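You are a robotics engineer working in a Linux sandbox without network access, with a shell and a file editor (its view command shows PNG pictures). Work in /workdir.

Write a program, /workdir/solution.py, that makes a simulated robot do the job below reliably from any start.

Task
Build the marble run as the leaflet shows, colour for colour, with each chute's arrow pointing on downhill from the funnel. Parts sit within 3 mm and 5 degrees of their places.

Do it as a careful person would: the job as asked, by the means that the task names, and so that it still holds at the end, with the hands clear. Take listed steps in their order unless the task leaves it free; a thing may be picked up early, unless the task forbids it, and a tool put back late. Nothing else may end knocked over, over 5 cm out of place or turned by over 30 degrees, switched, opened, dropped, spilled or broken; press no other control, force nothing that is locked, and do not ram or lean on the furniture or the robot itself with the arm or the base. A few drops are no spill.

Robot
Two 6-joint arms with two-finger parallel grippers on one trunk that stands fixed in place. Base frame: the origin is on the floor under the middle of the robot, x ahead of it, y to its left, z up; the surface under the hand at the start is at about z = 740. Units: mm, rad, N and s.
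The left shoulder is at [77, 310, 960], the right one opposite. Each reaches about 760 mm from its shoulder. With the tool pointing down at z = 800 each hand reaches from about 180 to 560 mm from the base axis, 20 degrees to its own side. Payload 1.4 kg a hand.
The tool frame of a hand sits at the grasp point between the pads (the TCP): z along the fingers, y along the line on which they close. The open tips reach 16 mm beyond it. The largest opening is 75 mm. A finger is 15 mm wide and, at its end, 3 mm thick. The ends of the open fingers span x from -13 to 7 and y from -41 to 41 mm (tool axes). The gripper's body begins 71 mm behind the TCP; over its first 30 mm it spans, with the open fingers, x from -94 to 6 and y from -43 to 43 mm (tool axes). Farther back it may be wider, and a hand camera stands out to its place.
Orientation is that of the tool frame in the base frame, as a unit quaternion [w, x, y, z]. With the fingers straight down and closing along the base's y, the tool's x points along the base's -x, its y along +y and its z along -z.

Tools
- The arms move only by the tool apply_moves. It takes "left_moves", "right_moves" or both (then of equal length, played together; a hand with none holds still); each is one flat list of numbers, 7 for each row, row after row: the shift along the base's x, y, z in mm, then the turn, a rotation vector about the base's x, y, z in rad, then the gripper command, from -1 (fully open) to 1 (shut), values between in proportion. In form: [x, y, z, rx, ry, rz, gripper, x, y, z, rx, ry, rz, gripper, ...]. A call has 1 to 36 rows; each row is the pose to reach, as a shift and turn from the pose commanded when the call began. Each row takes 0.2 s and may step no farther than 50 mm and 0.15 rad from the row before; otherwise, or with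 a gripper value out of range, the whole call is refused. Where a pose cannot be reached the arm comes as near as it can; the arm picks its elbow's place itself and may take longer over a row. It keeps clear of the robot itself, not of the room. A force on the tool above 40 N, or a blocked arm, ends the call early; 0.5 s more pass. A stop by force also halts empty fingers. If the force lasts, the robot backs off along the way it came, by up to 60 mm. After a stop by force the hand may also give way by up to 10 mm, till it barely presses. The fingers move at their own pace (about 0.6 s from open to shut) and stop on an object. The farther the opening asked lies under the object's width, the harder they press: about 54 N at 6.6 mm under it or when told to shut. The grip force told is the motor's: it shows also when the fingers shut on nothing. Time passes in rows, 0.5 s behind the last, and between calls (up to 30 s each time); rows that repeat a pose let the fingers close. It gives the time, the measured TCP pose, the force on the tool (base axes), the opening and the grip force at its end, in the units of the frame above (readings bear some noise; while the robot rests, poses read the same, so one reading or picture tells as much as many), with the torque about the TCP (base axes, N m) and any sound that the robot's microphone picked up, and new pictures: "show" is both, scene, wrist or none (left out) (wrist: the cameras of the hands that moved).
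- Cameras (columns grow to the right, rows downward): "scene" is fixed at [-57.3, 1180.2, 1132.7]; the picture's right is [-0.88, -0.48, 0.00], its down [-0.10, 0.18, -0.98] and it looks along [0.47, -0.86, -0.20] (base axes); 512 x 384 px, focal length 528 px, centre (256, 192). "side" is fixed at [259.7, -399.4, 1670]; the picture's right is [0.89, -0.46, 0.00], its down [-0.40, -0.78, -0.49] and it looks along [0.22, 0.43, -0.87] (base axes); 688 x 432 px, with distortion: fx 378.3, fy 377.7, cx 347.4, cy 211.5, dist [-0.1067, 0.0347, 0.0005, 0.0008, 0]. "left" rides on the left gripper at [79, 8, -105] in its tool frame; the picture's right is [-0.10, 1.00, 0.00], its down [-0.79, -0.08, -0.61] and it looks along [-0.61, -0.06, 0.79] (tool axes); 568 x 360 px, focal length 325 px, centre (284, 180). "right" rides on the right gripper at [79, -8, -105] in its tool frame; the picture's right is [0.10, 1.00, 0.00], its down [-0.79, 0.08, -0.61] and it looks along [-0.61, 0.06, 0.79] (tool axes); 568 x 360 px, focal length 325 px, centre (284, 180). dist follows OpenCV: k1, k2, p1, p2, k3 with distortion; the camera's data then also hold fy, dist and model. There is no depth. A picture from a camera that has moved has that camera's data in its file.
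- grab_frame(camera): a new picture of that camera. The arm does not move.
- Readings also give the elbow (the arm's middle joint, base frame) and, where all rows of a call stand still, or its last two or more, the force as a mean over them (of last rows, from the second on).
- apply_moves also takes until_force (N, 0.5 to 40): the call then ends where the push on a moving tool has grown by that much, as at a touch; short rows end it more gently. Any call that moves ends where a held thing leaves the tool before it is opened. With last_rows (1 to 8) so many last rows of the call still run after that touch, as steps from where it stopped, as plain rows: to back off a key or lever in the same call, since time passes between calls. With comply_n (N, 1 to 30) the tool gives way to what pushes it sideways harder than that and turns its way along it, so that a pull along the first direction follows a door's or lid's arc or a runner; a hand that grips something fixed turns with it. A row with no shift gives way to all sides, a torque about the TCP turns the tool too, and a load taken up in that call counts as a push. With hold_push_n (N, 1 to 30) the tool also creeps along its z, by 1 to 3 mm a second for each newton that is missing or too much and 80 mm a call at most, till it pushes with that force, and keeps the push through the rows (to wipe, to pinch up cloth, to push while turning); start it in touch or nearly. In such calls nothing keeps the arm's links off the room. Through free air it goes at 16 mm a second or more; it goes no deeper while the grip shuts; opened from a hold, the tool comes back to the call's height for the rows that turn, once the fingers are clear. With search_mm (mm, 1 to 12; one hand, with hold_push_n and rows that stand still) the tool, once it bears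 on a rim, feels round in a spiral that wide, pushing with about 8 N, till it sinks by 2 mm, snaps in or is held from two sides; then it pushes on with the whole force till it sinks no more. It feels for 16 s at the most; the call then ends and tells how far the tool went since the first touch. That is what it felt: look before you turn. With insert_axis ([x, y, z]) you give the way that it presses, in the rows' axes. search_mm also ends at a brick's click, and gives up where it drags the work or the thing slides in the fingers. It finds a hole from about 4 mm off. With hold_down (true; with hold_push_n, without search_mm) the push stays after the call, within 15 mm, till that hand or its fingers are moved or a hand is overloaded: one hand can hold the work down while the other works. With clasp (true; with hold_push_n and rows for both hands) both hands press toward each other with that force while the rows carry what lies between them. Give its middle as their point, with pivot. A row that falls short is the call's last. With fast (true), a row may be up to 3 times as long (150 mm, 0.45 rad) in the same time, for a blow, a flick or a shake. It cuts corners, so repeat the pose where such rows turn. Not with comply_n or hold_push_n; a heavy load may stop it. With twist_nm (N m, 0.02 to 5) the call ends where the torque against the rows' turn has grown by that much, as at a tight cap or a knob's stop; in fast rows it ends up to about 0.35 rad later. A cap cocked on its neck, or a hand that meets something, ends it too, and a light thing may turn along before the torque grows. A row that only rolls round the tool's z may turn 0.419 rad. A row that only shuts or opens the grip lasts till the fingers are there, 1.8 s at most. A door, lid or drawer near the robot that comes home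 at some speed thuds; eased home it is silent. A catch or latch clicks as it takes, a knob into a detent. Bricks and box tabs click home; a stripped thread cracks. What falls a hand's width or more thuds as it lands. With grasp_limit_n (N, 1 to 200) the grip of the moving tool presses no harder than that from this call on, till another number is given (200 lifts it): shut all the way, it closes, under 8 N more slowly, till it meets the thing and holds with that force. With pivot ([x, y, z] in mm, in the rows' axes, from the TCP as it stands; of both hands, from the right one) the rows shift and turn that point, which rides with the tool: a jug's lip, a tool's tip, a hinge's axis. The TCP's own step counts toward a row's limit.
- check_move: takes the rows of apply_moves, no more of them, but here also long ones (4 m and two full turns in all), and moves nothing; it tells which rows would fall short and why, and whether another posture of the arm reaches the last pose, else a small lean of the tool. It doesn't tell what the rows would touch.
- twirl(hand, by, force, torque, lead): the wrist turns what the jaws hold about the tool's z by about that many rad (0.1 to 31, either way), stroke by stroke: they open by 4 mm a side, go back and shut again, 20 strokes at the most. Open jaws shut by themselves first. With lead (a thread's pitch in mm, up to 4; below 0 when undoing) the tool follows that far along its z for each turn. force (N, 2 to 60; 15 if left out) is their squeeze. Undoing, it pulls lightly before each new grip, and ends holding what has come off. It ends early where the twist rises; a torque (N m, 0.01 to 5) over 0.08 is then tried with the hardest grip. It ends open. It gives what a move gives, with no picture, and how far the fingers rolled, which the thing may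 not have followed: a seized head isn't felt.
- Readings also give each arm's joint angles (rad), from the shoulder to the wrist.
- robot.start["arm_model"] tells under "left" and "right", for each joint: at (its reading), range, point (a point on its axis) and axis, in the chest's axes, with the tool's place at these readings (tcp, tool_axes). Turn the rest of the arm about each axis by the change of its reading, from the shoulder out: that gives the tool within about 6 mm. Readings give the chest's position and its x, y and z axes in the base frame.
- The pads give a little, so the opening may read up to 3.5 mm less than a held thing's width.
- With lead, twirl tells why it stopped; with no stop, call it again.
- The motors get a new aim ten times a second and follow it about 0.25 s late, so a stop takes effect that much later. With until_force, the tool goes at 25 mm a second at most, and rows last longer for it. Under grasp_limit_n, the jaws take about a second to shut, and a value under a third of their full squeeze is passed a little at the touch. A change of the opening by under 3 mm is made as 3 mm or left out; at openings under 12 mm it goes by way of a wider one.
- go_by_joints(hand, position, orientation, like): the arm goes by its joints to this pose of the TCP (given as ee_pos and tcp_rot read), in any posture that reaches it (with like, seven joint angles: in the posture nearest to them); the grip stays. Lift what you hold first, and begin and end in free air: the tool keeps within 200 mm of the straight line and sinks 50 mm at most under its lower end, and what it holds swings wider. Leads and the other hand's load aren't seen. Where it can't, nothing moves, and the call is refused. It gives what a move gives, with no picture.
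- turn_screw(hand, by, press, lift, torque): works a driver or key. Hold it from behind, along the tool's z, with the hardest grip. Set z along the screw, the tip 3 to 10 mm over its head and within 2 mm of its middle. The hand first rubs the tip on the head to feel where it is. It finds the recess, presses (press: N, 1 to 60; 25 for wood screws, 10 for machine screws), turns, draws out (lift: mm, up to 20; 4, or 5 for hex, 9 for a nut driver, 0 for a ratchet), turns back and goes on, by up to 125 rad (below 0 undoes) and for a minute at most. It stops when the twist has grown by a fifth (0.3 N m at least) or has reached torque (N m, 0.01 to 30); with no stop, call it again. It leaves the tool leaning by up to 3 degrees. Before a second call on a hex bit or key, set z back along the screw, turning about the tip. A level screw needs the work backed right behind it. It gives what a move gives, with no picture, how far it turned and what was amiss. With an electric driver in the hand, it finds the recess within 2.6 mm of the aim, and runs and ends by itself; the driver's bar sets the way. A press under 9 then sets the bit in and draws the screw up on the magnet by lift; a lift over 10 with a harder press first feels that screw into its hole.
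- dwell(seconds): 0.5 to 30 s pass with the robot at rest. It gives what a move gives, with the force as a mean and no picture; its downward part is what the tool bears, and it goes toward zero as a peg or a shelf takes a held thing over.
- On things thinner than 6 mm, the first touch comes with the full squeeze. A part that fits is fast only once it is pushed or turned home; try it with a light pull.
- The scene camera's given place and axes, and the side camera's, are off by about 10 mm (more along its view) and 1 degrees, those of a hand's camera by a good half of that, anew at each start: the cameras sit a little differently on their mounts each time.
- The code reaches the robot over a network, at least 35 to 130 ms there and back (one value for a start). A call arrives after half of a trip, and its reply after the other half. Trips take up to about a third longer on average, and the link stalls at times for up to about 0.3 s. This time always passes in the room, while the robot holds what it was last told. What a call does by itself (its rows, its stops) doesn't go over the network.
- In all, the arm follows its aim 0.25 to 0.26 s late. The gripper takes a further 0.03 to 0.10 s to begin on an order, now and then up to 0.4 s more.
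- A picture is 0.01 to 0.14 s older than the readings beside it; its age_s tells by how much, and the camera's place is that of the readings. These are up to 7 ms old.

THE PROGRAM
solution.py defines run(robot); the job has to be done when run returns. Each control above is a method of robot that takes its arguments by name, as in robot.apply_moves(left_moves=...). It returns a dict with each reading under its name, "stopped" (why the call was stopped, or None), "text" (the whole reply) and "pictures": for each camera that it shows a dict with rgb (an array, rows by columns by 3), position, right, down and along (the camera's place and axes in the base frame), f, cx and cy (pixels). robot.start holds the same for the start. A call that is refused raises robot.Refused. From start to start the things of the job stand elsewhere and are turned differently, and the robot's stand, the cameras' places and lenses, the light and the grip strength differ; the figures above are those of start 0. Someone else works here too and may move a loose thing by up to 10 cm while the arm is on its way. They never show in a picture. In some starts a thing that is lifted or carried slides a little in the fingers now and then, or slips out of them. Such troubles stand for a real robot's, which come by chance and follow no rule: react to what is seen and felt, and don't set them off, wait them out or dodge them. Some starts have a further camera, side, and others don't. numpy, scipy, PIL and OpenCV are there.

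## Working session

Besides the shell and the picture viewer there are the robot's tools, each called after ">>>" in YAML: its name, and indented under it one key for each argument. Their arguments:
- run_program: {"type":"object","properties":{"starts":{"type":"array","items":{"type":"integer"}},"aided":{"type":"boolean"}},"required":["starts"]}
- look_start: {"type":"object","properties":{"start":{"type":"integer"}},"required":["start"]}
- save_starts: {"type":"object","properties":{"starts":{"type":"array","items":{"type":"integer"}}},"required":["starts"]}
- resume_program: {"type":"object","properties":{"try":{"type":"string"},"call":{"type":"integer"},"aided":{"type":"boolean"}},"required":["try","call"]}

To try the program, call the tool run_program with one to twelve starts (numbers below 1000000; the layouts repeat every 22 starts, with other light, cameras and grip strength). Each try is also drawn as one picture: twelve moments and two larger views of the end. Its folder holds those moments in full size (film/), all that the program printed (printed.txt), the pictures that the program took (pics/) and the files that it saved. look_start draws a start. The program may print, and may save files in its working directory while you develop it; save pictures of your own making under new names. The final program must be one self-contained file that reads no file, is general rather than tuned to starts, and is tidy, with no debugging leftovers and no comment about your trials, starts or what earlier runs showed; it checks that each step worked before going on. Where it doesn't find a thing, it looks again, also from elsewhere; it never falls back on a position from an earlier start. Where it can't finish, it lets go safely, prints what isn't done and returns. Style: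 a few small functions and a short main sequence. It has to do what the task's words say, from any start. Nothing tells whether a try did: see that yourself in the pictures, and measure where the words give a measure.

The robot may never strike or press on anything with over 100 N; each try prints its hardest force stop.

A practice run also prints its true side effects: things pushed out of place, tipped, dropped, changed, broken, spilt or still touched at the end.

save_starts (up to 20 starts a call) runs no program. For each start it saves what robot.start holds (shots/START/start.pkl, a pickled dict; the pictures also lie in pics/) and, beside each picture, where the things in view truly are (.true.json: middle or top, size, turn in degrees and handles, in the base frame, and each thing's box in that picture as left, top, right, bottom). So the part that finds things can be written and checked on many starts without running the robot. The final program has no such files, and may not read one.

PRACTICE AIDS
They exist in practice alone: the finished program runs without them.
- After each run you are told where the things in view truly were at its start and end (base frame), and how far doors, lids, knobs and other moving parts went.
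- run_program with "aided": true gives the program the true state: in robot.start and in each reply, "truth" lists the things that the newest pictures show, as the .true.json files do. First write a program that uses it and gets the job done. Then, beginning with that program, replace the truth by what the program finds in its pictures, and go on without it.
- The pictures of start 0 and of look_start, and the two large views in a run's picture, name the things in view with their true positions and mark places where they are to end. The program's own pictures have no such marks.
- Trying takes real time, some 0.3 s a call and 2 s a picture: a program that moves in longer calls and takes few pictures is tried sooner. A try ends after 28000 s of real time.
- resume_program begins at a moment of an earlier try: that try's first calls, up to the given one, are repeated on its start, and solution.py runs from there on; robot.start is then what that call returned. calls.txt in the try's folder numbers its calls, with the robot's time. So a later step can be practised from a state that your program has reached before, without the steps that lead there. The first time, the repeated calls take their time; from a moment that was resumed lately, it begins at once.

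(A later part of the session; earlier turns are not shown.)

```bash
cd /workdir; ls; ls src dev; wc -l src/*.py; cat dev/mk.sh; cat dev/wrap.py
```

```text
__pycache__
dev
pics
runs
shots
solution.py
src
src_v1
start0
tmp
dev:
an3.py
c1.py
c2.py
c3.py
c4.py
cls.py
cls2.py
cls3.py
cls4.py
d1.py
e1.py
e2.py
e3.py
e4.py
e5.py
e6.py
e7.py
e8.py
explib.py
f1.py
f2.py
f3.py
f4.py
g1.py
g2.py
g3.py
g4.py
h1.py
k1.py
k2.py
kin.py
lab.py
lay.py
lib1.py
m1.py
m2.py
m3.py
m4.py
m5.py
mk.sh
mont.py
ov.py
p1.py
p2.py
plot.py
px.py
replay.py
t1.py
t2.py
t3.py
top.py
tr.py
v1.py
v2.py
v3.py
vis0.py
wrap.py
x1.py
x2.py
x3.py

src:
a_geometry.py
b_vision.py
c_planning.py
d_arm.py
e_main.py
  298 src/a_geometry.py
  595 src/b_vision.py
  327 src/c_planning.py
  200 src/d_arm.py
  280 src/e_main.py
 1700 total
#!/bin/sh
cd /workdir && cat src/*.py dev/wrap.py > solution.py && python -m py_compile solution.py && (python -m pyflakes solution.py 2>/dev/null | head)


# ================= development wrapper
import os, pickle, time, traceback
np.set_printoptions(precision=1, suppress=True, linewidth=220)
LOG = []; EV = open('ev.txt', 'w') if not globals().get('OFFLINE') else __import__('sys').stdout
def ev(*a): print(*a, file=EV, flush=True)
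class Rec:
    def __init__(s, robot):
        s.r = robot; s.start = robot.start; s.Refused = robot.Refused; s.n = 0; s.keep('start', {}, robot.start)
    def keep(s, name, kw, o):
        s.last = o; c = dict(o)
        if 'pictures' in c: c['pictures'] = {k: dict(v, rgb=cv2.imencode('.png', v['rgb'])[1]) for k, v in c['pictures'].items() if k in SIDES}
        LOG.append((name, kw, c))
    def __getattr__(s, name):
        def call(**kw):
            o = getattr(s.r, name)(**kw); s.n += 1; s.keep(name, kw, o)
            extra = [l for l in o['text'].split('\n') if l and not l.startswith(('time', 'left_', 'right_', 'chest', 'left joints', 'right joints'))]
            extra = [l for l in extra if 'picture' not in l and '.png' not in l]
            if extra or o['stopped']: ev('   ! call', s.n, o['stopped'], extra)
            return o
        return call
def overlay(view, things, text):
    view.draw(things); im = (255 * view.light[:, :, ::-1] ** (1 / 2.2)).astype(np.uint8).copy()
    for t in things:
        o = view.outline(t); d, f = view.edges(o, 3)
        for p, ok in zip(o.pixels, f & (abs(d) < 1.6)): im[int(p[1] + .5), int(p[0] + .5)] = (255, 255, 0) if ok else (0, 0, 255)
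    im = np.ascontiguousarray(im[::-1, ::-1]); cv2.putText(im, text, (3, 14), 0, .5, (255, 255, 255)); return im
def brief(t): return '%s(%d,%d,%d%s)' % (t, *t.pose[:3, 3], '' if t.pose[2, 2] > .998 else ' tilt%d' % np.degrees(np.arccos(t.pose[2, 2])))
def truth_of(w, t):
    T = [u for u in w.arms[0].robot.last.get('truth', []) if u['name'] == str(t) or (t.kind == 'base' and 'base' in u['name'])]
    return min(T, key=lambda u: norm(u['centre'] - moved(t.pose, [(0, 0, 29)])[0])) if T else None
_update = World.update
def update(w, view):
    a = view.arm; p0 = a.pose.copy(); before = {t: (t.pose.copy(), brief(t), t.place) for t in w.things}; t0 = time.process_time(); _update(w, view); dt = time.process_time() - t0
    d = difference(a.pose, p0); view.draw(w.things); M = [(t, view.match(t)) for t in w.things]
    notes = ['+' + brief(t) for t in w.things if t not in before] + ['-' + v[1] for t, v in before.items() if t not in w.things]
    notes += ['~%s>%s' % (before[t][1], brief(t)) for t in w.things if t in before and t.carrier is not a and (norm(t.pose[:3, 3] - before[t][0][:3, 3]) > 4 or t.place != before[t][2] or (t.kind == 'chute' and t.pose[:3, 0] @ before[t][0][:3, 0] < .99))]
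    notes += ['?%s a%d v%.2f f%.2f s%.2f' % (t, m.area, m.share, m.fill, m.support) for t, m in M if judged(m) and m.support < .6]
    for t, m in M:
        if t.carrier is a:
            c = difference(t.local, inverse(p0) @ before[t][0]) if t in before else np.zeros(6)
            notes.append('held s%.2f chg %.1fmm %.1fdeg' % (m.support, norm(c[:3]), np.degrees(norm(c[3:5] if t.kind != 'chute' else c[3:]))))
            u, b = truth_of(w, t), truth_of(w, w.base)
            if u and b and u['tilt'] < 10:
                B = shift((*b['centre'][:2], 740)) @ turn(Z, np.radians(b['yaw'])); e = moved(inverse(w.base.pose) @ t.pose, [(0, 0, 28 if t.kind in ('turret',) else 29)])[0] - moved(inverse(B), [u['centre']])[0]
                notes.append('viserr %s' % e)
    ev('  look %d (call %d) %s %.1fs corr %s %.1fdeg' % (w.pictures, a.robot.n, a.side[0], dt, d[:3], np.degrees(norm(d[3:]))), *notes)
    if not globals().get('OFFLINE'): cv2.imwrite('v%03d.jpg' % w.pictures, overlay(view, w.things, '%d %s' % (w.pictures, a.side)))
    elif 'IMS' in globals(): IMS[w.pictures] = overlay(view, w.things, '%d %s' % (w.pictures, a.side))
World.update = update
CTL = []
_follow = Arm.follow
def follow(a, path):
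    q0, c0 = a.reading, a.command; _follow(a, path); CTL.append(dict(side=a.side, q0=q0, c0=c0, path=path, c=a.command, q=a.reading, call=a.robot.n))
    ev('    move %d rows %s err %s bend %.2f' % (len(path), a.pose_at(path[-1])[:3, 3] - a.pose_at(q0)[:3, 3], a.pose[:3, 3] - a.pose_at(path[-1])[:3, 3], bend_of(a.reading)))
Arm.follow = follow
def traced(cls, name, say):
    f = getattr(cls, name)
    def g(s, *a, **k):
        r = f(s, *a, **k); say(s, r, *a, **k); return r
    setattr(cls, name, g)
EVENTS = []
_take, _let_go = World.take, World.let_go
def take(w, part, arm, line): EVENTS.append(('take', arm.robot.n, arm.side, str(part), part.pose, line)); _take(w, part, arm, line)
def let_go(w, part, place): EVENTS.append(('let_go', part.carrier.robot.n, part.carrier.side, place and tuple(place))); _let_go(w, part, place)
World.take, World.let_go = take, let_go
traced(World, 'update', lambda w, r, v: EVENTS.append(('look', v.arm.robot.n, v.arm.side, v.arm.mount, any(t.plugged for t in w.things))))
def say_plan(b, r):
    part, leg, place = r; T = leg.start @ leg.grasp; E = leg.end @ leg.grasp
    ev('PLAN t%.0f call %d' % (b.robot.last['time'], b.robot.n), brief(part), leg.arm.side, 'cost %.0f pitch %d z %d' % (leg.cost, np.degrees(np.arccos(-leg.grasp[2, 2])), leg.grasp[2, 3]), 'to', leg.end[:3, 3], place and place[2:], 'margins %.2f %.2f' % (leg.arm.leeway(T), leg.arm.leeway(E)))
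traced(Builder, 'plan', say_plan)
traced(Builder, 'home_in', lambda b, r, arm, tool, pts, *a: ev('   homed %.1f' % r, (moved(tool(), pts) - moved(arm.pose, pts))[0]))
traced(Builder, 'pick', lambda b, r, part, leg: ev('   picked gap', leg.arm.gap))
def say_carry(b, r, part, leg, place):
    ev('   CARRIED', brief(part), 'seated' if part.place else 'NOT SEATED' if place else 'staged', (inverse(b.world.base.pose @ seat(place)) @ part.pose)[:3, 3] if place else '')
traced(Builder, 'carry', say_carry)
traced(Builder, 'survey', lambda b, r: ev('errors', *[np.r_[a.error[:3], np.degrees(a.error[3:])] for a in b.arms], len(b.world.things)))
_recover = Builder.recover
def recover(b, *a):
    ev('TROUBLE', __import__('sys').exc_info()[1]); b.troubles = getattr(b, 'troubles', 0) + 1
    if b.troubles > int(globals().get('MAXT', 6)): raise SystemError('too many troubles')
    return _recover(b, *a)
Builder.recover = recover
_run = run
def run(robot):
    r = Rec(robot); t0 = time.time()
    try: _run(r)
    except Exception: ev(traceback.format_exc()); print(traceback.format_exc()[-600:])
    finally:
        print('calls', r.n, 'robot time', r.last.get('time'), 'real %.0f cpu %.0f' % (time.time() - t0, time.process_time()))
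        if not globals().get('OFFLINE'): pickle.dump(LOG, open('log.pkl', 'wb')); pickle.dump(CTL, open('ctl.pkl', 'wb')); pickle.dump(EVENTS, open('events.pkl', 'wb'))
```

```bash
cd /workdir; cat src/a_geometry.py src/d_arm.py
```

```text
"""Builds the marble run of the leaflet with two arms and their hand cameras.

Units are mm and rad. A pose is a 4 x 4 matrix; most geometry also takes stacks of poses.
"""
from collections import Counter, namedtuple
from functools import lru_cache
from itertools import product

import cv2
import numpy as np
from scipy.linalg import block_diag
from scipy.optimize import least_squares
from scipy.spatial.transform import Rotation

TABLE = 740.0
SOCKETS = {"red": (-55, 55), "blue": (55, 55), "yellow": (55, -55), "green": (-55, -55)}
FIRST_FOOT, STOREY, SPIGOT = 20.0, 48.0, 10.0

# A place of the leaflet: the part, the towers it stands in (a chute's arrow points from the
# first to the second) and its storey.
Place = namedtuple("Place", "colour kind towers storey")
LEAFLET = [
    [Place(colour, "column", (colour,), 0) for colour in ("red", "blue", "yellow", "green")],
    [Place("blue", "column", ("blue",), 1), Place("red", "column", ("red",), 1)],
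    [Place("teal", "chute", ("yellow", "green"), 1)],
    [Place("red", "column", ("red",), 2)],
    [Place("purple", "chute", ("blue", "yellow"), 2)],
    [Place("orange", "chute", ("red", "blue"), 3)],
    [Place("pink", "turret", ("blue",), 4), Place("pink", "turret", ("green",), 2),
     Place("pink", "turret", ("yellow",), 3), Place("yellow", "funnel", ("red",), 4)],
]
PLACES = [place for step in LEAFLET for place in step]


# ---------------------------------------------------------------- poses

X, Y, Z = 0, 1, 2


def shift(offset):
    offset = np.asarray(offset, float)
    pose = np.tile(np.eye(4), offset.shape[:-1] + (1, 1))
    pose[..., :3, 3] = offset
    return pose


def turn(axis, angle):
    pose = np.tile(np.eye(4), np.shape(angle) + (1, 1))
    i, j = (axis + 1) % 3, (axis + 2) % 3
    pose[..., i, i] = pose[..., j, j] = np.cos(angle)
    pose[..., j, i], pose[..., i, j] = np.sin(angle), -np.sin(angle)
    return pose


def twist(motion):
    """The pose for a shift and a rotation vector."""
    pose = shift(motion[:3])
    pose[:3, :3] = Rotation.from_rotvec(motion[3:6]).as_matrix()
    return pose


def difference(goal, pose):
    """The shift and the rotation vector from pose to goal, in the outer frame's axes."""
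    turned = Rotation.from_matrix(goal[:3, :3] @ pose[:3, :3].T)
    return np.r_[goal[:3, 3] - pose[:3, 3], turned.as_rotvec()]


def moved(pose, points):
    return np.asarray(points) @ np.swapaxes(pose[..., :3, :3], -1, -2) + pose[..., None, :3, 3]


def raised(pose, height):
    return shift((0, 0, height)) @ pose


def aim(heading, pitch):
    """The tool pointing down, then leaning forward by pitch, its jaws closing level."""
    return turn(Z, heading) @ turn(Y, np.pi - pitch)


inverse, norm = np.linalg.inv, np.linalg.norm


# ---------------------------------------------------------------- the arm

SIDES = {"left": 1, "right": -1}
LINKS = [((0, 0, 0), Z), ((20, 0, 0), Y), ((0, 0, 264), Y), ((245, 0, 60), Y),
         ((0, 0, -74.3), X), ((0, 0, 0), Z)]
FLANGE = turn(Y, np.pi) @ shift((44, 0, 166))
UPPER_ARM, FOREARM, ELBOW_BEND, LEAST_BEND = 264.0, np.hypot(245, 60), np.arctan2(245, 60), 0.12
LIMITS = np.array([[-2.4, -1.5, LEAST_BEND - ELBOW_BEND, -3.08, -1.5, -2.03],
                   [2.4, 2.0, 1.45, -0.05, 1.5, 2.03]])


def shoulder(side):
    return np.array([60.0, 300.0 * SIDES[side], 960.0])


def joint_frames(side, q):
    """The poses of the six joints and of the tool."""
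    frames = [shift(shoulder(side))]
    for i, (offset, axis) in enumerate(LINKS):
        frames.append(frames[-1] @ shift(offset) @ turn(axis, q[..., i]))
    return frames[1:] + [frames[-1] @ FLANGE]


def tool_pose(side, q):
    return joint_frames(side, q)[-1]


def jacobian(side, q, point):
    """How a point riding with the tool shifts and turns with each joint."""
    frames = joint_frames(side, q)
    axes = np.array([frame[:3, axis] for frame, (_, axis) in zip(frames, LINKS)])
    levers = point - np.array([frame[:3, 3] for frame in frames[:6]])
    return np.vstack([np.cross(axes, levers).T, axes.T])


def solve_joints(side, pose, least_bend=LEAST_BEND):
    """The joint angles for a pose, with the elbow all but straight where it is out of reach."""
    wrist = pose @ inverse(FLANGE)
    x, y, z = np.moveaxis(wrist[..., :3, 3] - shoulder(side), -1, 0)
    heading = np.arctan2(y, x)
    m = turn(Z, -heading) @ wrist
    lean = np.arctan2(m[..., 0, 2], m[..., 2, 2])
    out, up = np.hypot(x, y) - 20 + 74.3 * np.sin(lean), z + 74.3 * np.cos(lean)
    cosine = (out ** 2 + up ** 2 - UPPER_ARM ** 2 - FOREARM ** 2) / (2 * UPPER_ARM * FOREARM)
    bend = np.maximum(np.arccos(np.clip(cosine, -1, 1)), least_bend)
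    lift = np.arctan2(out, up) - np.arctan2(FOREARM * np.sin(bend),
                                            UPPER_ARM + FOREARM * np.cos(bend))
    elbow = bend - ELBOW_BEND
    return np.stack([heading, lift, elbow, lean - lift - elbow,
                     -np.arcsin(np.clip(m[..., 1, 2], -1, 1)),
                     np.arctan2(m[..., 1, 0], m[..., 1, 1])], -1)


def bend_of(q):
    return q[..., 2] + ELBOW_BEND


def leeway(q):
    """How far the joints are from the nearest of their limits."""
    return np.minimum(q - LIMITS[0], LIMITS[1] - q).min(-1)


# The outline of a finger in the tool frame, with y counted from its pad.
FINGER = np.array([[-48.3, 1.8, -33.6], [-6.4, -0.3, 13.7], [4.7, 0.2, 15.4], [5.5, 2.4, 15.2],
                   [5.7, 7.3, -12.3], [5.8, 23.7, -51.8]])


def nominal_mount(side):
    """The hand camera in the tool frame: x right, y down, z along its view."""
    s = SIDES[side]
    axes = [[-0.1 * s, 0.995, 0], [-0.787, -0.08 * s, -0.611], [-0.608, -0.0615 * s, 0.791]]
    pose = shift((79, 7.8 * s, -104.7))
    pose[:3, :3] = Rotation.from_matrix(np.transpose(axes)).as_matrix()
    return pose


def both_fingers(points, gap):
    points = points + (0, gap / 2, 0)
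    return np.vstack([points, points * (1, -1, 1)])


def along(corners, counts):
    """Points spread over the sides of a chain of corners."""
    corners = np.asarray(corners, float)
    return np.vstack([a + (np.arange(n)[:, None] + 0.5) / max(n, 1) * (b - a)
                      for a, b, n in zip(corners, corners[1:], counts)])


def grid(*ranges):
    return np.stack(np.meshgrid(*ranges, indexing="ij"), -1).reshape(-1, len(ranges)).astype(float)


def hand_points(mount, gap):
    """Points on the outside of the fingers, gripper, camera and wrist, in the tool frame."""
    finger = np.vstack([FINGER[1:], along(FINGER, (5, 0, 0, 2, 3)),
                        [(-6, 2.5, 13), (-18, 5, -3), (-30, 9, -18), (-48, 12, -34),
                         (-66, 14, -56), (-28, 20, -52)]])
    body = grid((-94, -69, -44, -19, 6), (-43, -22, 0, 22, 43), (-66,))
    sides = grid((-94, -44, 6), (-45, 0, 45), (-101, -140))
    wrist = grid((-125, -85, -5), (-38, 0, 38), (-150, -200))
    camera = moved(mount, grid((-13, 0, 13), (-13, 13), (-27, -14, -1)))
    stalk = along([(6, 0, -116), camera.mean(0)], (4,)) + (0, 0, 4)
    return np.vstack([both_fingers(finger, gap), body, sides, wrist, camera, stalk])


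def forearm_points(side, q):
    """Points on the lower side of the forearm and of the wrist's motors."""
    frames = joint_frames(side, q)
    return np.concatenate([moved(frames[2], grid((80, 130, 180, 230, 280), (-35, 0, 35), (22,))),
                           moved(frames[3], grid((-40, 40), (-40, 0, 40), (-40, -100)))], -2)


# ---------------------------------------------------------------- the parts

RING = np.linspace(0, 2 * np.pi, 48, endpoint=False)
TUBE, PLUG = 17.6, 14.3


def lathe(profile, x=0, y=0):
    return np.vstack([np.c_[x + r * np.cos(RING), y + r * np.sin(RING), np.full(len(RING), z)]
                      for r, z in profile])


def stem(top, x=0):
    return [lathe([(PLUG, 0), (PLUG, SPIGOT)], x), lathe([(TUBE, SPIGOT), (TUBE, top)], x)]


def trough(start, end):
    return np.array([(x, y, z - 0.131 * x) for x in (start, end) for y in (-12.5, 12.5)
                     for z in (19.2, 32.8)])


# The convex pieces of each kind of part; z runs up from its foot, a chute's arrow along x.
SHAPES = {
    "column": stem(58),
    "turret": stem(22) + [lathe([(21.9, 22), (21.9, 30.3), (2.1, 55.8)])],
    "funnel": stem(34) + [lathe([(TUBE, 34), (39.5, 50), (39.5, 57.6)])],
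    "chute": stem(58, -55) + stem(58, 55) + [trough(-42, 0), trough(0, 42)],
}
PLATE = moved(turn(Z, np.arange(4) * np.pi / 2), np.vstack(
    [lathe([(18, 0), (18, 14.5)], 76.3, 76.3)[np.tile(RING < 1.6, 2)],
     grid((94.3,), np.linspace(-70, 70, 15), (0, 14.5))])).reshape(-1, 3)
FEET = {kind: np.array([(-55.0, 0, 0), (55.0, 0, 0)] if kind == "chute" else [(0.0, 0, 0)])
        for kind in SHAPES}

# Each kind as short upright drums (x, y, z, radius, half height), for keeping clear of it.
DRUMS = {
    "column": [(0, 0, z, TUBE, 7) for z in (7, 22, 37, 51)],
    "turret": [(0, 0, 9, TUBE, 9), (0, 0, 26, 22, 5), (0, 0, 36, 17, 5), (0, 0, 48, 9, 8)],
    "funnel": [(0, 0, 9, TUBE, 9), (0, 0, 27, TUBE, 9), (0, 0, 41, 30, 5), (0, 0, 52, 39.5, 6)],
    "chute": [(x, 0, z, TUBE, 7) for x in (-55, 55) for z in (7, 22, 37, 51)]
             + [(x, 0, 26 - 0.131 * x, 13.5, 7) for x in range(-33, 34, 11)],
    "base": [(x, y, 7, 26, 7.5) for x, y in grid(*[np.linspace(-72, 72, 6)] * 2)]
            + [(x, y, 15, TUBE, 15) for x, y in SOCKETS.values()],
}


def seat(place):
    """The pose of a place in the frame of the base."""
    first, last = np.array(SOCKETS[place.towers[0]]), np.array(SOCKETS[place.towers[-1]])
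    x, y = last - first
    return shift((*(first + last) / 2, FIRST_FOOT + STOREY * place.storey)) @ turn(Z, np.arctan2(y, x))


def coloured_pieces(colour, kind):
    if kind != "base":
        return [(colour, piece) for piece in SHAPES[kind]]
    sockets = [(name, lathe(profile, *at)) for name, at in SOCKETS.items()
               for profile in ([(22.3, 3.4), (TUBE, 7.5)], [(TUBE, 7.5), (TUBE, 29.8)])]
    return [("pale", PLATE)] + sockets


def turned_like(kind, pose, model):
    """Of the poses in which a part looks and fits the same, the one turned most like the model."""
    m = pose[:3, :3].T @ model[:3, :3]
    return pose if kind == "chute" else pose @ turn(Z, np.arctan2(m[1, 0] - m[0, 1], m[0, 0] + m[1, 1]))


def on_table(kind, pose):
    """The pose shifted up or down till the part touches the table."""
    points = PLATE if kind == "base" else np.vstack(SHAPES[kind])
    return raised(pose, TABLE - moved(pose, points)[:, Z].min())


class Thing:
    """A part or the base. Its pose is kept in the frame of what carries it: the table (None),
    the base or an arm."""

    def __init__(self, colour, kind, pose):
        self.colour, self.kind, self.local = colour, kind, pose
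        self.pieces = coloured_pieces(colour, kind)
        self.carrier = self.place = self.held = self.hold = None
        self.plugged = False
        self.change, self.seen, self.arrow = np.zeros(6), 0, 0.0

    @property
    def pose(self):
        return self.local if self.carrier is None else self.carrier.pose @ self.local

    def visible_pieces(self):
        hidden = self.plugged or self.place is not None
        return [(colour, piece) for colour, piece in self.pieces if not hidden or piece[:, Z].min() > 0]

    def motion(self):
        """The twist about the origin that each element of a correction gives the thing."""
        axes, position = self.pose[:3, :3], self.pose[:3, 3]
        return np.block([[axes, np.cross(position, axes.T).T], [np.zeros((3, 3)), axes]])

    def correct(self, change):
        self.local = self.local @ twist(change)

    def __str__(self):
        return f"{self.colour} {self.kind}"




# ---------------------------------------------------------------- moving an arm

SHOULDER, WRIST = 1, 3
# How far the joints' readings may be off.
JOINT_ERROR = np.radians([0.6, 0.6, 0.6, 3.3, 1.2, 2.6])
# How far each joint trails its command going up and going down, and how that grows with the reach.
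LAGS = np.array([[5.2, 5, 6.5, 11, 7, 5.5], [5.2, 4, 11, 11, 7, 5.5]]) / 1000
LAGS_BY_REACH = np.outer([18e-6, 30e-6], np.eye(6)[SHOULDER])
# The least step that each joint takes, and the step not worth taking.
LEAST_STEP, STILL = np.array([[4, 6, 6, 5, 5, 5], [2, 4, 4, 3, 3, 3]]) / 1000


class Trouble(Exception):
    """A step did not go as planned."""


class Arm:
    """One arm: its readings, the estimate of their error (a shift, and an angle for each joint)
    and its motions."""

    carrier = None

    def __init__(self, robot, side):
        self.robot, self.side = robot, side
        self.mount, self.located, self.parked = nominal_mount(side), False, False
        self.error, self.change = np.zeros(9), np.zeros(9)
        self.read(robot.start)
        self.command = self.last_look = self.reading
        self.grip = -1.0

    def read(self, reply):
        """Takes the joint readings, refined by the finer reading of the tool's position."""
        s, self.angles = SIDES[self.side], reply[f"{self.side}_joint angles"]
        q = np.delete(self.angles, 2) - np.pi / 2 * np.array([0, 0, 1, 1, 1, 0])
        q = q * (-s, 1, 1, 1, s, s)
        position = tool_pose(self.side, q)[:3, 3]
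        rows = jacobian(self.side, q, position)[:3]
        missing = reply[f"{self.side}_ee_pos"] - position
        self.reading = q + rows.T @ np.linalg.solve(rows @ rows.T + 1e4 * np.eye(3), missing)
        self.gap = reply[f"{self.side}_finger_gap"]
        self.correct(0)

    def correct(self, change):
        self.error = self.error + change
        self.pose = self.pose_at(self.reading)

    def pose_at(self, q):
        return shift(self.error[:3]) @ tool_pose(self.side, q + self.error[3:])

    def readings_at(self, pose, least_bend=LEAST_BEND):
        return solve_joints(self.side, shift(-self.error[:3]) @ pose, least_bend) - self.error[3:]

    def joints_for(self, pose, least_bend=LEAST_BEND):
        """The readings at which the hand has a pose, or comes nearest without locking the elbow."""
        slack = bend_of(self.reading) ** 2 - bend_of(solve_joints(self.side, self.pose)) ** 2
        least_bend = max(least_bend, 0.15 + 0.8 * np.clip(slack, 0, 0.4))
        return np.clip(self.readings_at(pose, least_bend), LIMITS[0] + 0.02, LIMITS[1] - 0.02)

    def leeway(self, pose):
        """How far the joints stay from their limits, allowing for the reach the error costs."""
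        real, read = solve_joints(self.side, pose), self.readings_at(pose)
        lost = 1.8 * np.maximum(bend_of(real) ** 2 - bend_of(read) ** 2, 0)
        return np.min([leeway(real), leeway(read), bend_of(real) - LEAST_BEND - lost], 0)

    def jacobian(self, point):
        return jacobian(self.side, self.reading + self.error[3:], point - self.error[:3])

    def motion(self):
        """The twist about the origin that each element of a correction gives the hand."""
        return np.hstack([np.eye(6, 3), self.jacobian(np.zeros(3))])

    def spread(self, q, level, turns):
        """The covariance of errors that shift the hand, or turn the joints about its place at q."""
        rows = jacobian(self.side, q, tool_pose(self.side, q)[:3, 3])[:3]
        modes = np.block([[level * np.eye(3), -rows * turns], [np.zeros((6, 3)), np.diag(turns)]])
        return modes @ modes.T

    def first_spread(self):
        usual = solve_joints(self.side, stance(self.side, 0, 400, 850, 0.1))
        return self.spread(usual, 3, JOINT_ERROR)

    def drift(self):
        """The covariance by which the error may have changed since the last picture."""
        both, self.last_look = np.array([self.last_look, self.reading]), self.reading
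        travel = norm(both[1] - both[0])
        level = 0.3 + 2 * min(travel, 0.8) + 3 * np.ptp(stretch(both))
        play = np.diag(np.r_[0, 0, 0, 1, 2, 1, 0, 0, 0] * 0.0015 * min(50 * travel, 1)) ** 2
        return play + self.spread(self.reading, level, np.full(6, 0.001 + 0.004 * min(travel, 1)))

    def anchor(self):
        """Makes the pose that is read the commanded one."""
        pose, self.command = tool_pose(self.side, self.reading), self.reading
        quaternion = np.roll(Rotation.from_matrix(pose[:3, :3]).as_quat(), 1)
        self.read(self.robot.go_by_joints(hand=self.side, position=pose[:3, 3].tolist(),
                                          orientation=quaternion.tolist(), like=list(self.angles)))

    def send(self, commands, **options):
        """Commands a row for each set of joint angles, and returns the reply."""
        commands = short_steps(self.side, np.vstack([self.command, np.clip(commands, *LIMITS)]))
        for rows in np.split(commands, range(34, len(commands), 34)):
            origin = tool_pose(self.side, self.command)
            moves = [(*difference(pose, origin), self.grip) for pose in tool_pose(self.side, rows)]
            options[f"{self.side}_moves"] = np.ravel(moves).tolist()
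            reply = self.robot.apply_moves(**options)
            self.read(reply)
            self.command = rows[-1]
            if reply["stopped"]:
                self.anchor()
                raise Trouble(reply["stopped"])
        return reply

    def picture(self):
        return self.send([self.command], show="wrist")["pictures"][self.side]["rgb"]

    def open(self, gap):
        self.grip = 1 - 2 * gap / 75
        self.send([self.command] * 3)

    def follow(self, path):
        """Runs through joint angles, each joint commanded ahead by what its friction holds back."""
        start, rows, self.parked = self.reading, [], False
        moving, way = abs(path - start).max(0) > STILL, np.zeros(6)
        for step, q in zip(np.diff(np.vstack([start, path]), axis=0), path):
            way = np.where(moving & (abs(step) > 4e-4), np.sign(step), way)
            reach = norm((tool_pose(self.side, q)[:3, 3] - shoulder(self.side))[:2])
            up, down = LAGS + reach * LAGS_BY_REACH
            rows.append(q + (up - down) / 2 + way * (up + down) / 2)
        self.send(rows)

    def run(self, path, pace):
        """Follows a path at so many mm a row, easing in and out, and slower where it stretches."""
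        path = np.vstack([self.reading, path])
        steps = norm(np.diff(tool_pose(self.side, path)[:, :3, 3], axis=0), axis=1)
        done = np.cumsum(steps) - steps / 2
        pace = np.minimum(pace, np.sqrt(9 + 8 * np.minimum(done, steps.sum() - done)))
        rows = np.max([steps / pace, norm(np.diff(path, axis=0), axis=1) / 0.09,
                       11 * abs(np.diff(stretch(path)))], 0)
        times = np.r_[0, np.cumsum(rows + 1e-6)]
        ticks = np.linspace(0, times[-1], int(times[-1]) + 2)[1:]
        self.follow(np.transpose([np.interp(ticks, times, angles) for angles in path.T]))

    def line(self, *poses, pace=8):
        """Moves the hand in straight lines through the poses."""
        path, start = [], self.pose
        for pose in poses:
            change = difference(pose, start)
            for share in np.linspace(0, 1, int(norm(change[:3]) / 3) + 3)[1:]:
                path.append(twist(share * change * (0, 0, 0, 1, 1, 1)) @ start)
                path[-1][:3, 3] = start[:3, 3] + share * change[:3]
            start = pose
        self.run(self.joints_for(np.array(path)), pace)

    def misses(self, goal, points, weights):
        """How far points of the tool frame are from their goals, and how the joints move them."""
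        here = moved(self.pose, points)
        rows = np.vstack([self.jacobian(point)[:3] for point in here]) * weights.reshape(-1, 1)
        return ((moved(goal, points) - here) * weights).ravel(), rows

    def nudge(self, error, rows):
        """Lessens an error by a step of as few joints as will do. Tells whether one would."""
        options = []
        for chosen in map(np.array, product((0, 1), repeat=6)):
            some = rows * chosen
            step = np.linalg.solve(some.T @ some + 400 * np.eye(6), some.T @ error)
            step = np.sign(step.round(6)) * np.maximum(abs(step), LEAST_STEP)
            scatter = norm(some * 0.4 * LEAST_STEP)
            options.append((np.hypot(norm(error - rows @ step), scatter), step))
        step = min(options, key=lambda option: option[0])[1]
        if step.any():
            self.follow(self.reading + np.array([step, step]))
        return step.any()

    def dip(self, point, depth):
        """Lowers a point by the shoulder alone, so that no other joint's friction comes in."""
        angle = -depth / self.jacobian(point)[Z, SHOULDER]
        self.run([self.reading + angle * np.eye(6)[SHOULDER]], 3)


def short_steps(side, path):
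    """The joint angles after the first, with more between them where a row would be too long."""
    poses = tool_pose(side, path)
    steps = np.array([difference(*pair) for pair in zip(poses[1:], poses)])
    counts = np.maximum(norm(steps[:, :3], axis=1) / 46, norm(steps[:, 3:], axis=1) / 0.135)
    return np.vstack([np.linspace(first, last, int(count) + 2)[1:]
                      for first, last, count in zip(path, path[1:], counts)])


def stretch(q):
    """Grows as the elbow straightens, and with it the arm's give, which takes time to settle."""
    return 1 / (bend_of(q) + 0.1)


def stance(side, heading, reach, height, pitch):
    """A pose of the hand by the arm's heading inward, its reach, its height and its pitch."""
    heading = -SIDES[side] * heading
    x, y, _ = shoulder(side)
    position = x + reach * np.cos(heading), y + reach * np.sin(heading), height
    return shift(position) @ aim(heading, pitch)
```

```bash
cd /workdir; cat src/e_main.py
```

```text
# ---------------------------------------------------------------- building

# Poses to look from: the arm's heading inward, its reach, the height and the pitch of the hand.
OVERVIEWS = [(0.6, 400, 1010, 0.09), (0, 290, 1030, 0.09)]
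FURTHER_VIEWS = [(0.3, 420, 1010, 0.3), (0.85, 330, 1030, 0), (-0.3, 380, 1000, 0.1),
                 (0.3, 300, 1000, -0.25), (0.15, 450, 980, 0.2), (0.6, 420, 1050, 0.4)]
INSPECTION, PARKING = (0.45, 400, 990, 0.55), (-0.5, 280, 1000, 0.1)
# How far beyond a hole to aim, try by try: the camera tells distance worst.
AIMS = (-0.3, -0.3, -2, 1.5, -3.5)
ATTEMPTS = 45


def near(pose, other, distance, angle):
    change = difference(pose, other)
    return norm(change[:3]) < distance and norm(change[3:]) < angle


def tips_height(pose):
    return moved(pose, both_fingers(FINGER[1:3], 50))[:, Z].min()


def top_of(part):
    return pillars(part.kind, part.pose)[:, Z].max()


def reachable(arm, tool, height):
    """The pose tool(height), or as much lower as the arm's reach asks."""
    heights = np.r_[np.arange(height, HOVER, -2), min(height, HOVER)]
    return tool(next((h for h in heights if arm.leeway(tool(h)) > 0.06), heights[-1]))


class Builder:
    """Carries the parts to their places, looking before and after each step."""

    def __init__(self, robot):
        self.robot, self.arms = robot, [Arm(robot, side) for side in SIDES]
        self.world = World(self.arms)
        self.planner = Planner(self.world)

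    def look(self, arm):
        self.world.update(View(arm, arm.picture()))

    def load(self, arm):
        return next((thing for thing in self.world.things if thing.carrier is arm), None)

    def room(self, *without):
        return Room([thing for thing in self.world.things
                     if thing.carrier not in self.arms and thing not in without])

    def travel(self, arm, goal):
        """Takes the hand and its load to a pose through the air, the other arm out of the way."""
        for other in self.arms:
            if other is not arm and not other.parked:
                self.park(other)
        self.fly(arm, goal)

    def fly(self, arm, goal):
        points, load, room = hand_points(arm.mount, arm.gap), self.load(arm), self.room()
        if load is not None:
            points = np.vstack([points, moved(load.local, part_points(load.kind))])
        path = way(arm, goal, points, room)
        arm.run(path, np.clip(clearances(arm, path, points, room), 8, 32))

    def park(self, arm):
        self.fly(arm, stance(arm.side, *PARKING))
        arm.parked = True

    def rise(self, arm, level):
        """Lifts the fingertips above a level, or as far as the arm reaches."""
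        start, height = arm.pose, level + 6 - tips_height(arm.pose)
        if height > 0:
            arm.line(reachable(arm, lambda lift: raised(start, lift), height))

    def look_from(self, arm, view):
        self.travel(arm, stance(arm.side, *view))
        if arm.grip < 1:
            arm.open(0)
        self.look(arm)

    def survey(self):
        """Finds out how each camera sits on its hand, and takes a first look at the table."""
        for arm in self.arms:
            arm.anchor()
        for arm in self.arms:
            shots = [(arm.gap, self.robot.start["pictures"][arm.side]["rgb"])]
            arm.open(0)
            self.travel(arm, stance(arm.side, *OVERVIEWS[0]))
            rgb = arm.picture()
            arm.mount = find_mount(arm.side, shots + [(arm.gap, rgb)])
            self.world.update(View(arm, rgb))
            self.look_from(arm, OVERVIEWS[1])

    def search(self):
        """Looks from one place after another till the base and all the parts are found."""
        arms = sorted(self.arms, key=lambda arm: arm.parked)
        for views, arm in product((FURTHER_VIEWS[:2] + OVERVIEWS, FURTHER_VIEWS[2:]), arms):
            for view in views:
                if self.world.complete() and all(arm.located for arm in arms):
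                    return
                self.look_from(arm, view)

    def approach(self, leg, tool, height):
        """Comes to tool(height), and looks first from where the hand has room to be off."""
        arm, points = leg.arm, hand_points(leg.arm.mount, leg.hold.opening)
        for _ in range(4):
            lift, room = 0, self.room()
            if not near(arm.pose, tool(height), 75, 0.15) or norm((arm.pose - tool(0))[:2, 3]) > 15:
                lift = next((lift for lift in range(0, 61, 10)
                             if room.clearance(moved(tool(height + lift), points)) >= 12), 0)
            self.travel(arm, reachable(arm, tool, height + lift))
            if leg.part.carrier is not arm:
                arm.open(leg.hold.opening)
            self.look(arm)
            if tool_costs(arm, tool(0)[None], leg.hold.opening, self.room(leg.part), 0)[0] == np.inf:
                raise Trouble(f"there is no room for the hand at the {leg.part}")
            if near(arm.pose, reachable(arm, tool, height), 14, 0.15):
                return
        raise Trouble(f"the hand does not get to the {leg.part}")

    def home_in(self, arm, misses, tolerance):
        """Looks and corrects till misses(), the errors and how the joints change them, is small."""
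        for _ in range(4):
            self.look(arm)
            if norm(misses()[0]) < 1.3 * tolerance:
                return
            for nudges in range(4):
                if norm(misses()[0]) < tolerance or not arm.nudge(*misses()):
                    break
            if not nudges:
                return

    def pick(self, leg):
        """Grips a part and lifts it clear."""
        arm, part, hold, world = leg.arm, leg.part, leg.hold, self.world
        pads = moved(leg.grasp, [TIP + 8 * INWARD])[0]
        grip = (*min(hold.lines, key=lambda line: norm(line - pads[:2])), pads[Z])

        def tool(height=0.0):
            pose = turned_like(part.kind, part.pose, leg.start)
            if part not in world.things or not near(pose, leg.start, 14, 0.2):
                raise Trouble(f"the {part} is not where it was")
            return raised(pose @ leg.grasp, height)

        depth, count = top_of(part) - tips_height(tool()), len(world.things)
        depth = min(depth, 16) if part.kind == "turret" and upright(part.pose) else depth
        self.approach(leg, tool, depth + 18)
        if part.seen < world.pictures:
            arm.line(tool(depth + 6))
            self.look(arm)
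        if part.seen < world.pictures:
            world.forget(part)
        if len(world.things) < count:
            raise Trouble("a part is not where it was")
        arm.line(tool(depth + 6), tool(1))
        points, weights = moved(inverse(leg.grasp), [grip]), np.array([[1, 1, 0.6]])
        self.home_in(arm, lambda: arm.misses(tool(), points, weights), 1.4)
        if not near(arm.pose, tool(), 4.5, 0.12):
            raise Trouble(f"the hand does not get to the {part}")
        arm.open(0)
        if abs(arm.gap - hold.width) > 3.5:
            arm.open(hold.opening)
            raise Trouble(f"the fingers did not close on the {part}")
        world.take(part, arm, hold, grip)
        arm.line(raised(arm.pose, HOVER + 4))
        self.look(arm)

    def tool_for(self, leg, goal):
        """The hand's pose by the height of the held part above goal()."""
        kind, model = leg.part.kind, leg.part.local

        def tool(height):
            held = turned_like(kind, leg.part.local, model)
            return raised(turned_like(kind, goal(), leg.end), height) @ inverse(held)
        return tool

    def set_down(self, leg):
        """Stands the held part on the table."""
        tool = self.tool_for(leg, lambda: leg.end)
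        self.approach(leg, tool, 22)
        for depth in (1, 4):
            leg.arm.line(tool(-depth), pace=5)
            self.look(leg.arm)
            if leg.arm.pose[Z, 3] < tool(2)[Z, 3]:
                return

    def plug_in(self, leg):
        """Lines the held part up over its place and lowers it in, aiming anew where it sticks."""
        arm, part = leg.arm, leg.part
        tool = self.tool_for(leg, lambda: self.world.goal(leg.place))
        self.approach(leg, tool, SPIGOT + 22)
        for beyond in AIMS:
            self.enter(arm, part, tool, beyond)
            arm.line(shift(tool(-1.5)[:3, 3] - arm.pose[:3, 3]) @ arm.pose, pace=4)
            part.plugged = True
            self.look(arm)
            feet = moved(inverse(self.world.goal(leg.place)) @ part.pose, FEET[part.kind])
            if feet[:, Z].max() < 5:
                return
            part.plugged = False
            arm.line(reachable(arm, lambda lift: raised(arm.pose, lift), 16))
        raise Trouble(f"the {part} does not go down")

    def enter(self, arm, part, tool, beyond):
        """Brings the feet onto the arc on which the shoulder alone takes them into their holes."""
        feet = FEET[part.kind]
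        weights = np.repeat([(1, 1, 0.7), (0.2, 0.2, 0)], len(feet), 0) / np.sqrt(len(feet))
        outward = (arm.pose[:3, 3] - shoulder(arm.side)) * (1, 1, 0)
        aimed = shift(beyond * outward / norm(outward))

        def misses():
            points = moved(part.local, np.vstack([feet, feet + (0, 0, 50)]))
            error, rows = arm.misses(aimed @ tool(SPIGOT - 0.5), points, weights)
            arc = rows[:, SHOULDER] / norm(rows[:, SHOULDER])
            return error - arc * (arc @ error), rows - np.outer(arc, arc @ rows)

        slope = arm.jacobian(part.pose[:3, 3])[:3, SHOULDER]
        arm.line(shift(7 * slope / slope[Z]) @ aimed @ tool(SPIGOT))
        self.home_in(arm, misses, 0.75)
        arm.dip(part.pose[:3, 3], arm.pose[Z, 3] - tool(SPIGOT - 4)[Z, 3])

    def deliver(self, leg):
        """Puts the held part down at the end of a leg, looks how it stands and rises from it."""
        arm, part = leg.arm, leg.part
        if leg.place:
            self.plug_in(leg)
        else:
            self.set_down(leg)
        top = top_of(part)
        self.world.let_go(part, leg.place)
        arm.open(leg.hold.opening)
        self.look(arm)
        part.plugged = False
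        self.rise(arm, top)

    def free_hands(self):
        """After trouble: puts down what a hand still holds, and lifts the hand clear."""
        for arm in self.arms:
            part = self.load(arm)
            if part is not None and arm.gap < part.hold.width / 2:
                self.world.forget(part)
            elif part is not None:
                self.deliver(self.planner.way_out(part))
            elif not arm.parked:
                self.rise(arm, TABLE + 70)

    def inspect(self):
        """Looks at the finished run with both cameras. Tells whether all is still in place."""
        for arm in sorted(self.arms, key=lambda arm: arm.parked):
            self.look_from(arm, INSPECTION)
        return not self.planner.open_places()

    def build(self):
        troubled = False
        for _ in range(ATTEMPTS):
            try:
                if troubled:
                    self.free_hands()
                troubled = False
                self.search()
                if not self.planner.open_places() and self.inspect():
                    return
                leg = self.planner.next_leg()
                self.pick(leg)
                self.deliver(leg)
            except (Trouble, self.robot.Refused) as trouble:
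                print("Trying again:", trouble)
                troubled = True


def run(robot):
    builder = Builder(robot)
    builder.survey()
    builder.build()
    for arm in builder.arms:
        builder.park(arm)
    for place in PLACES:
        if not builder.world.seated(place):
            print(f"Not done: the {place.colour} {place.kind} on the {' and '.join(place.towers)} tower")
```

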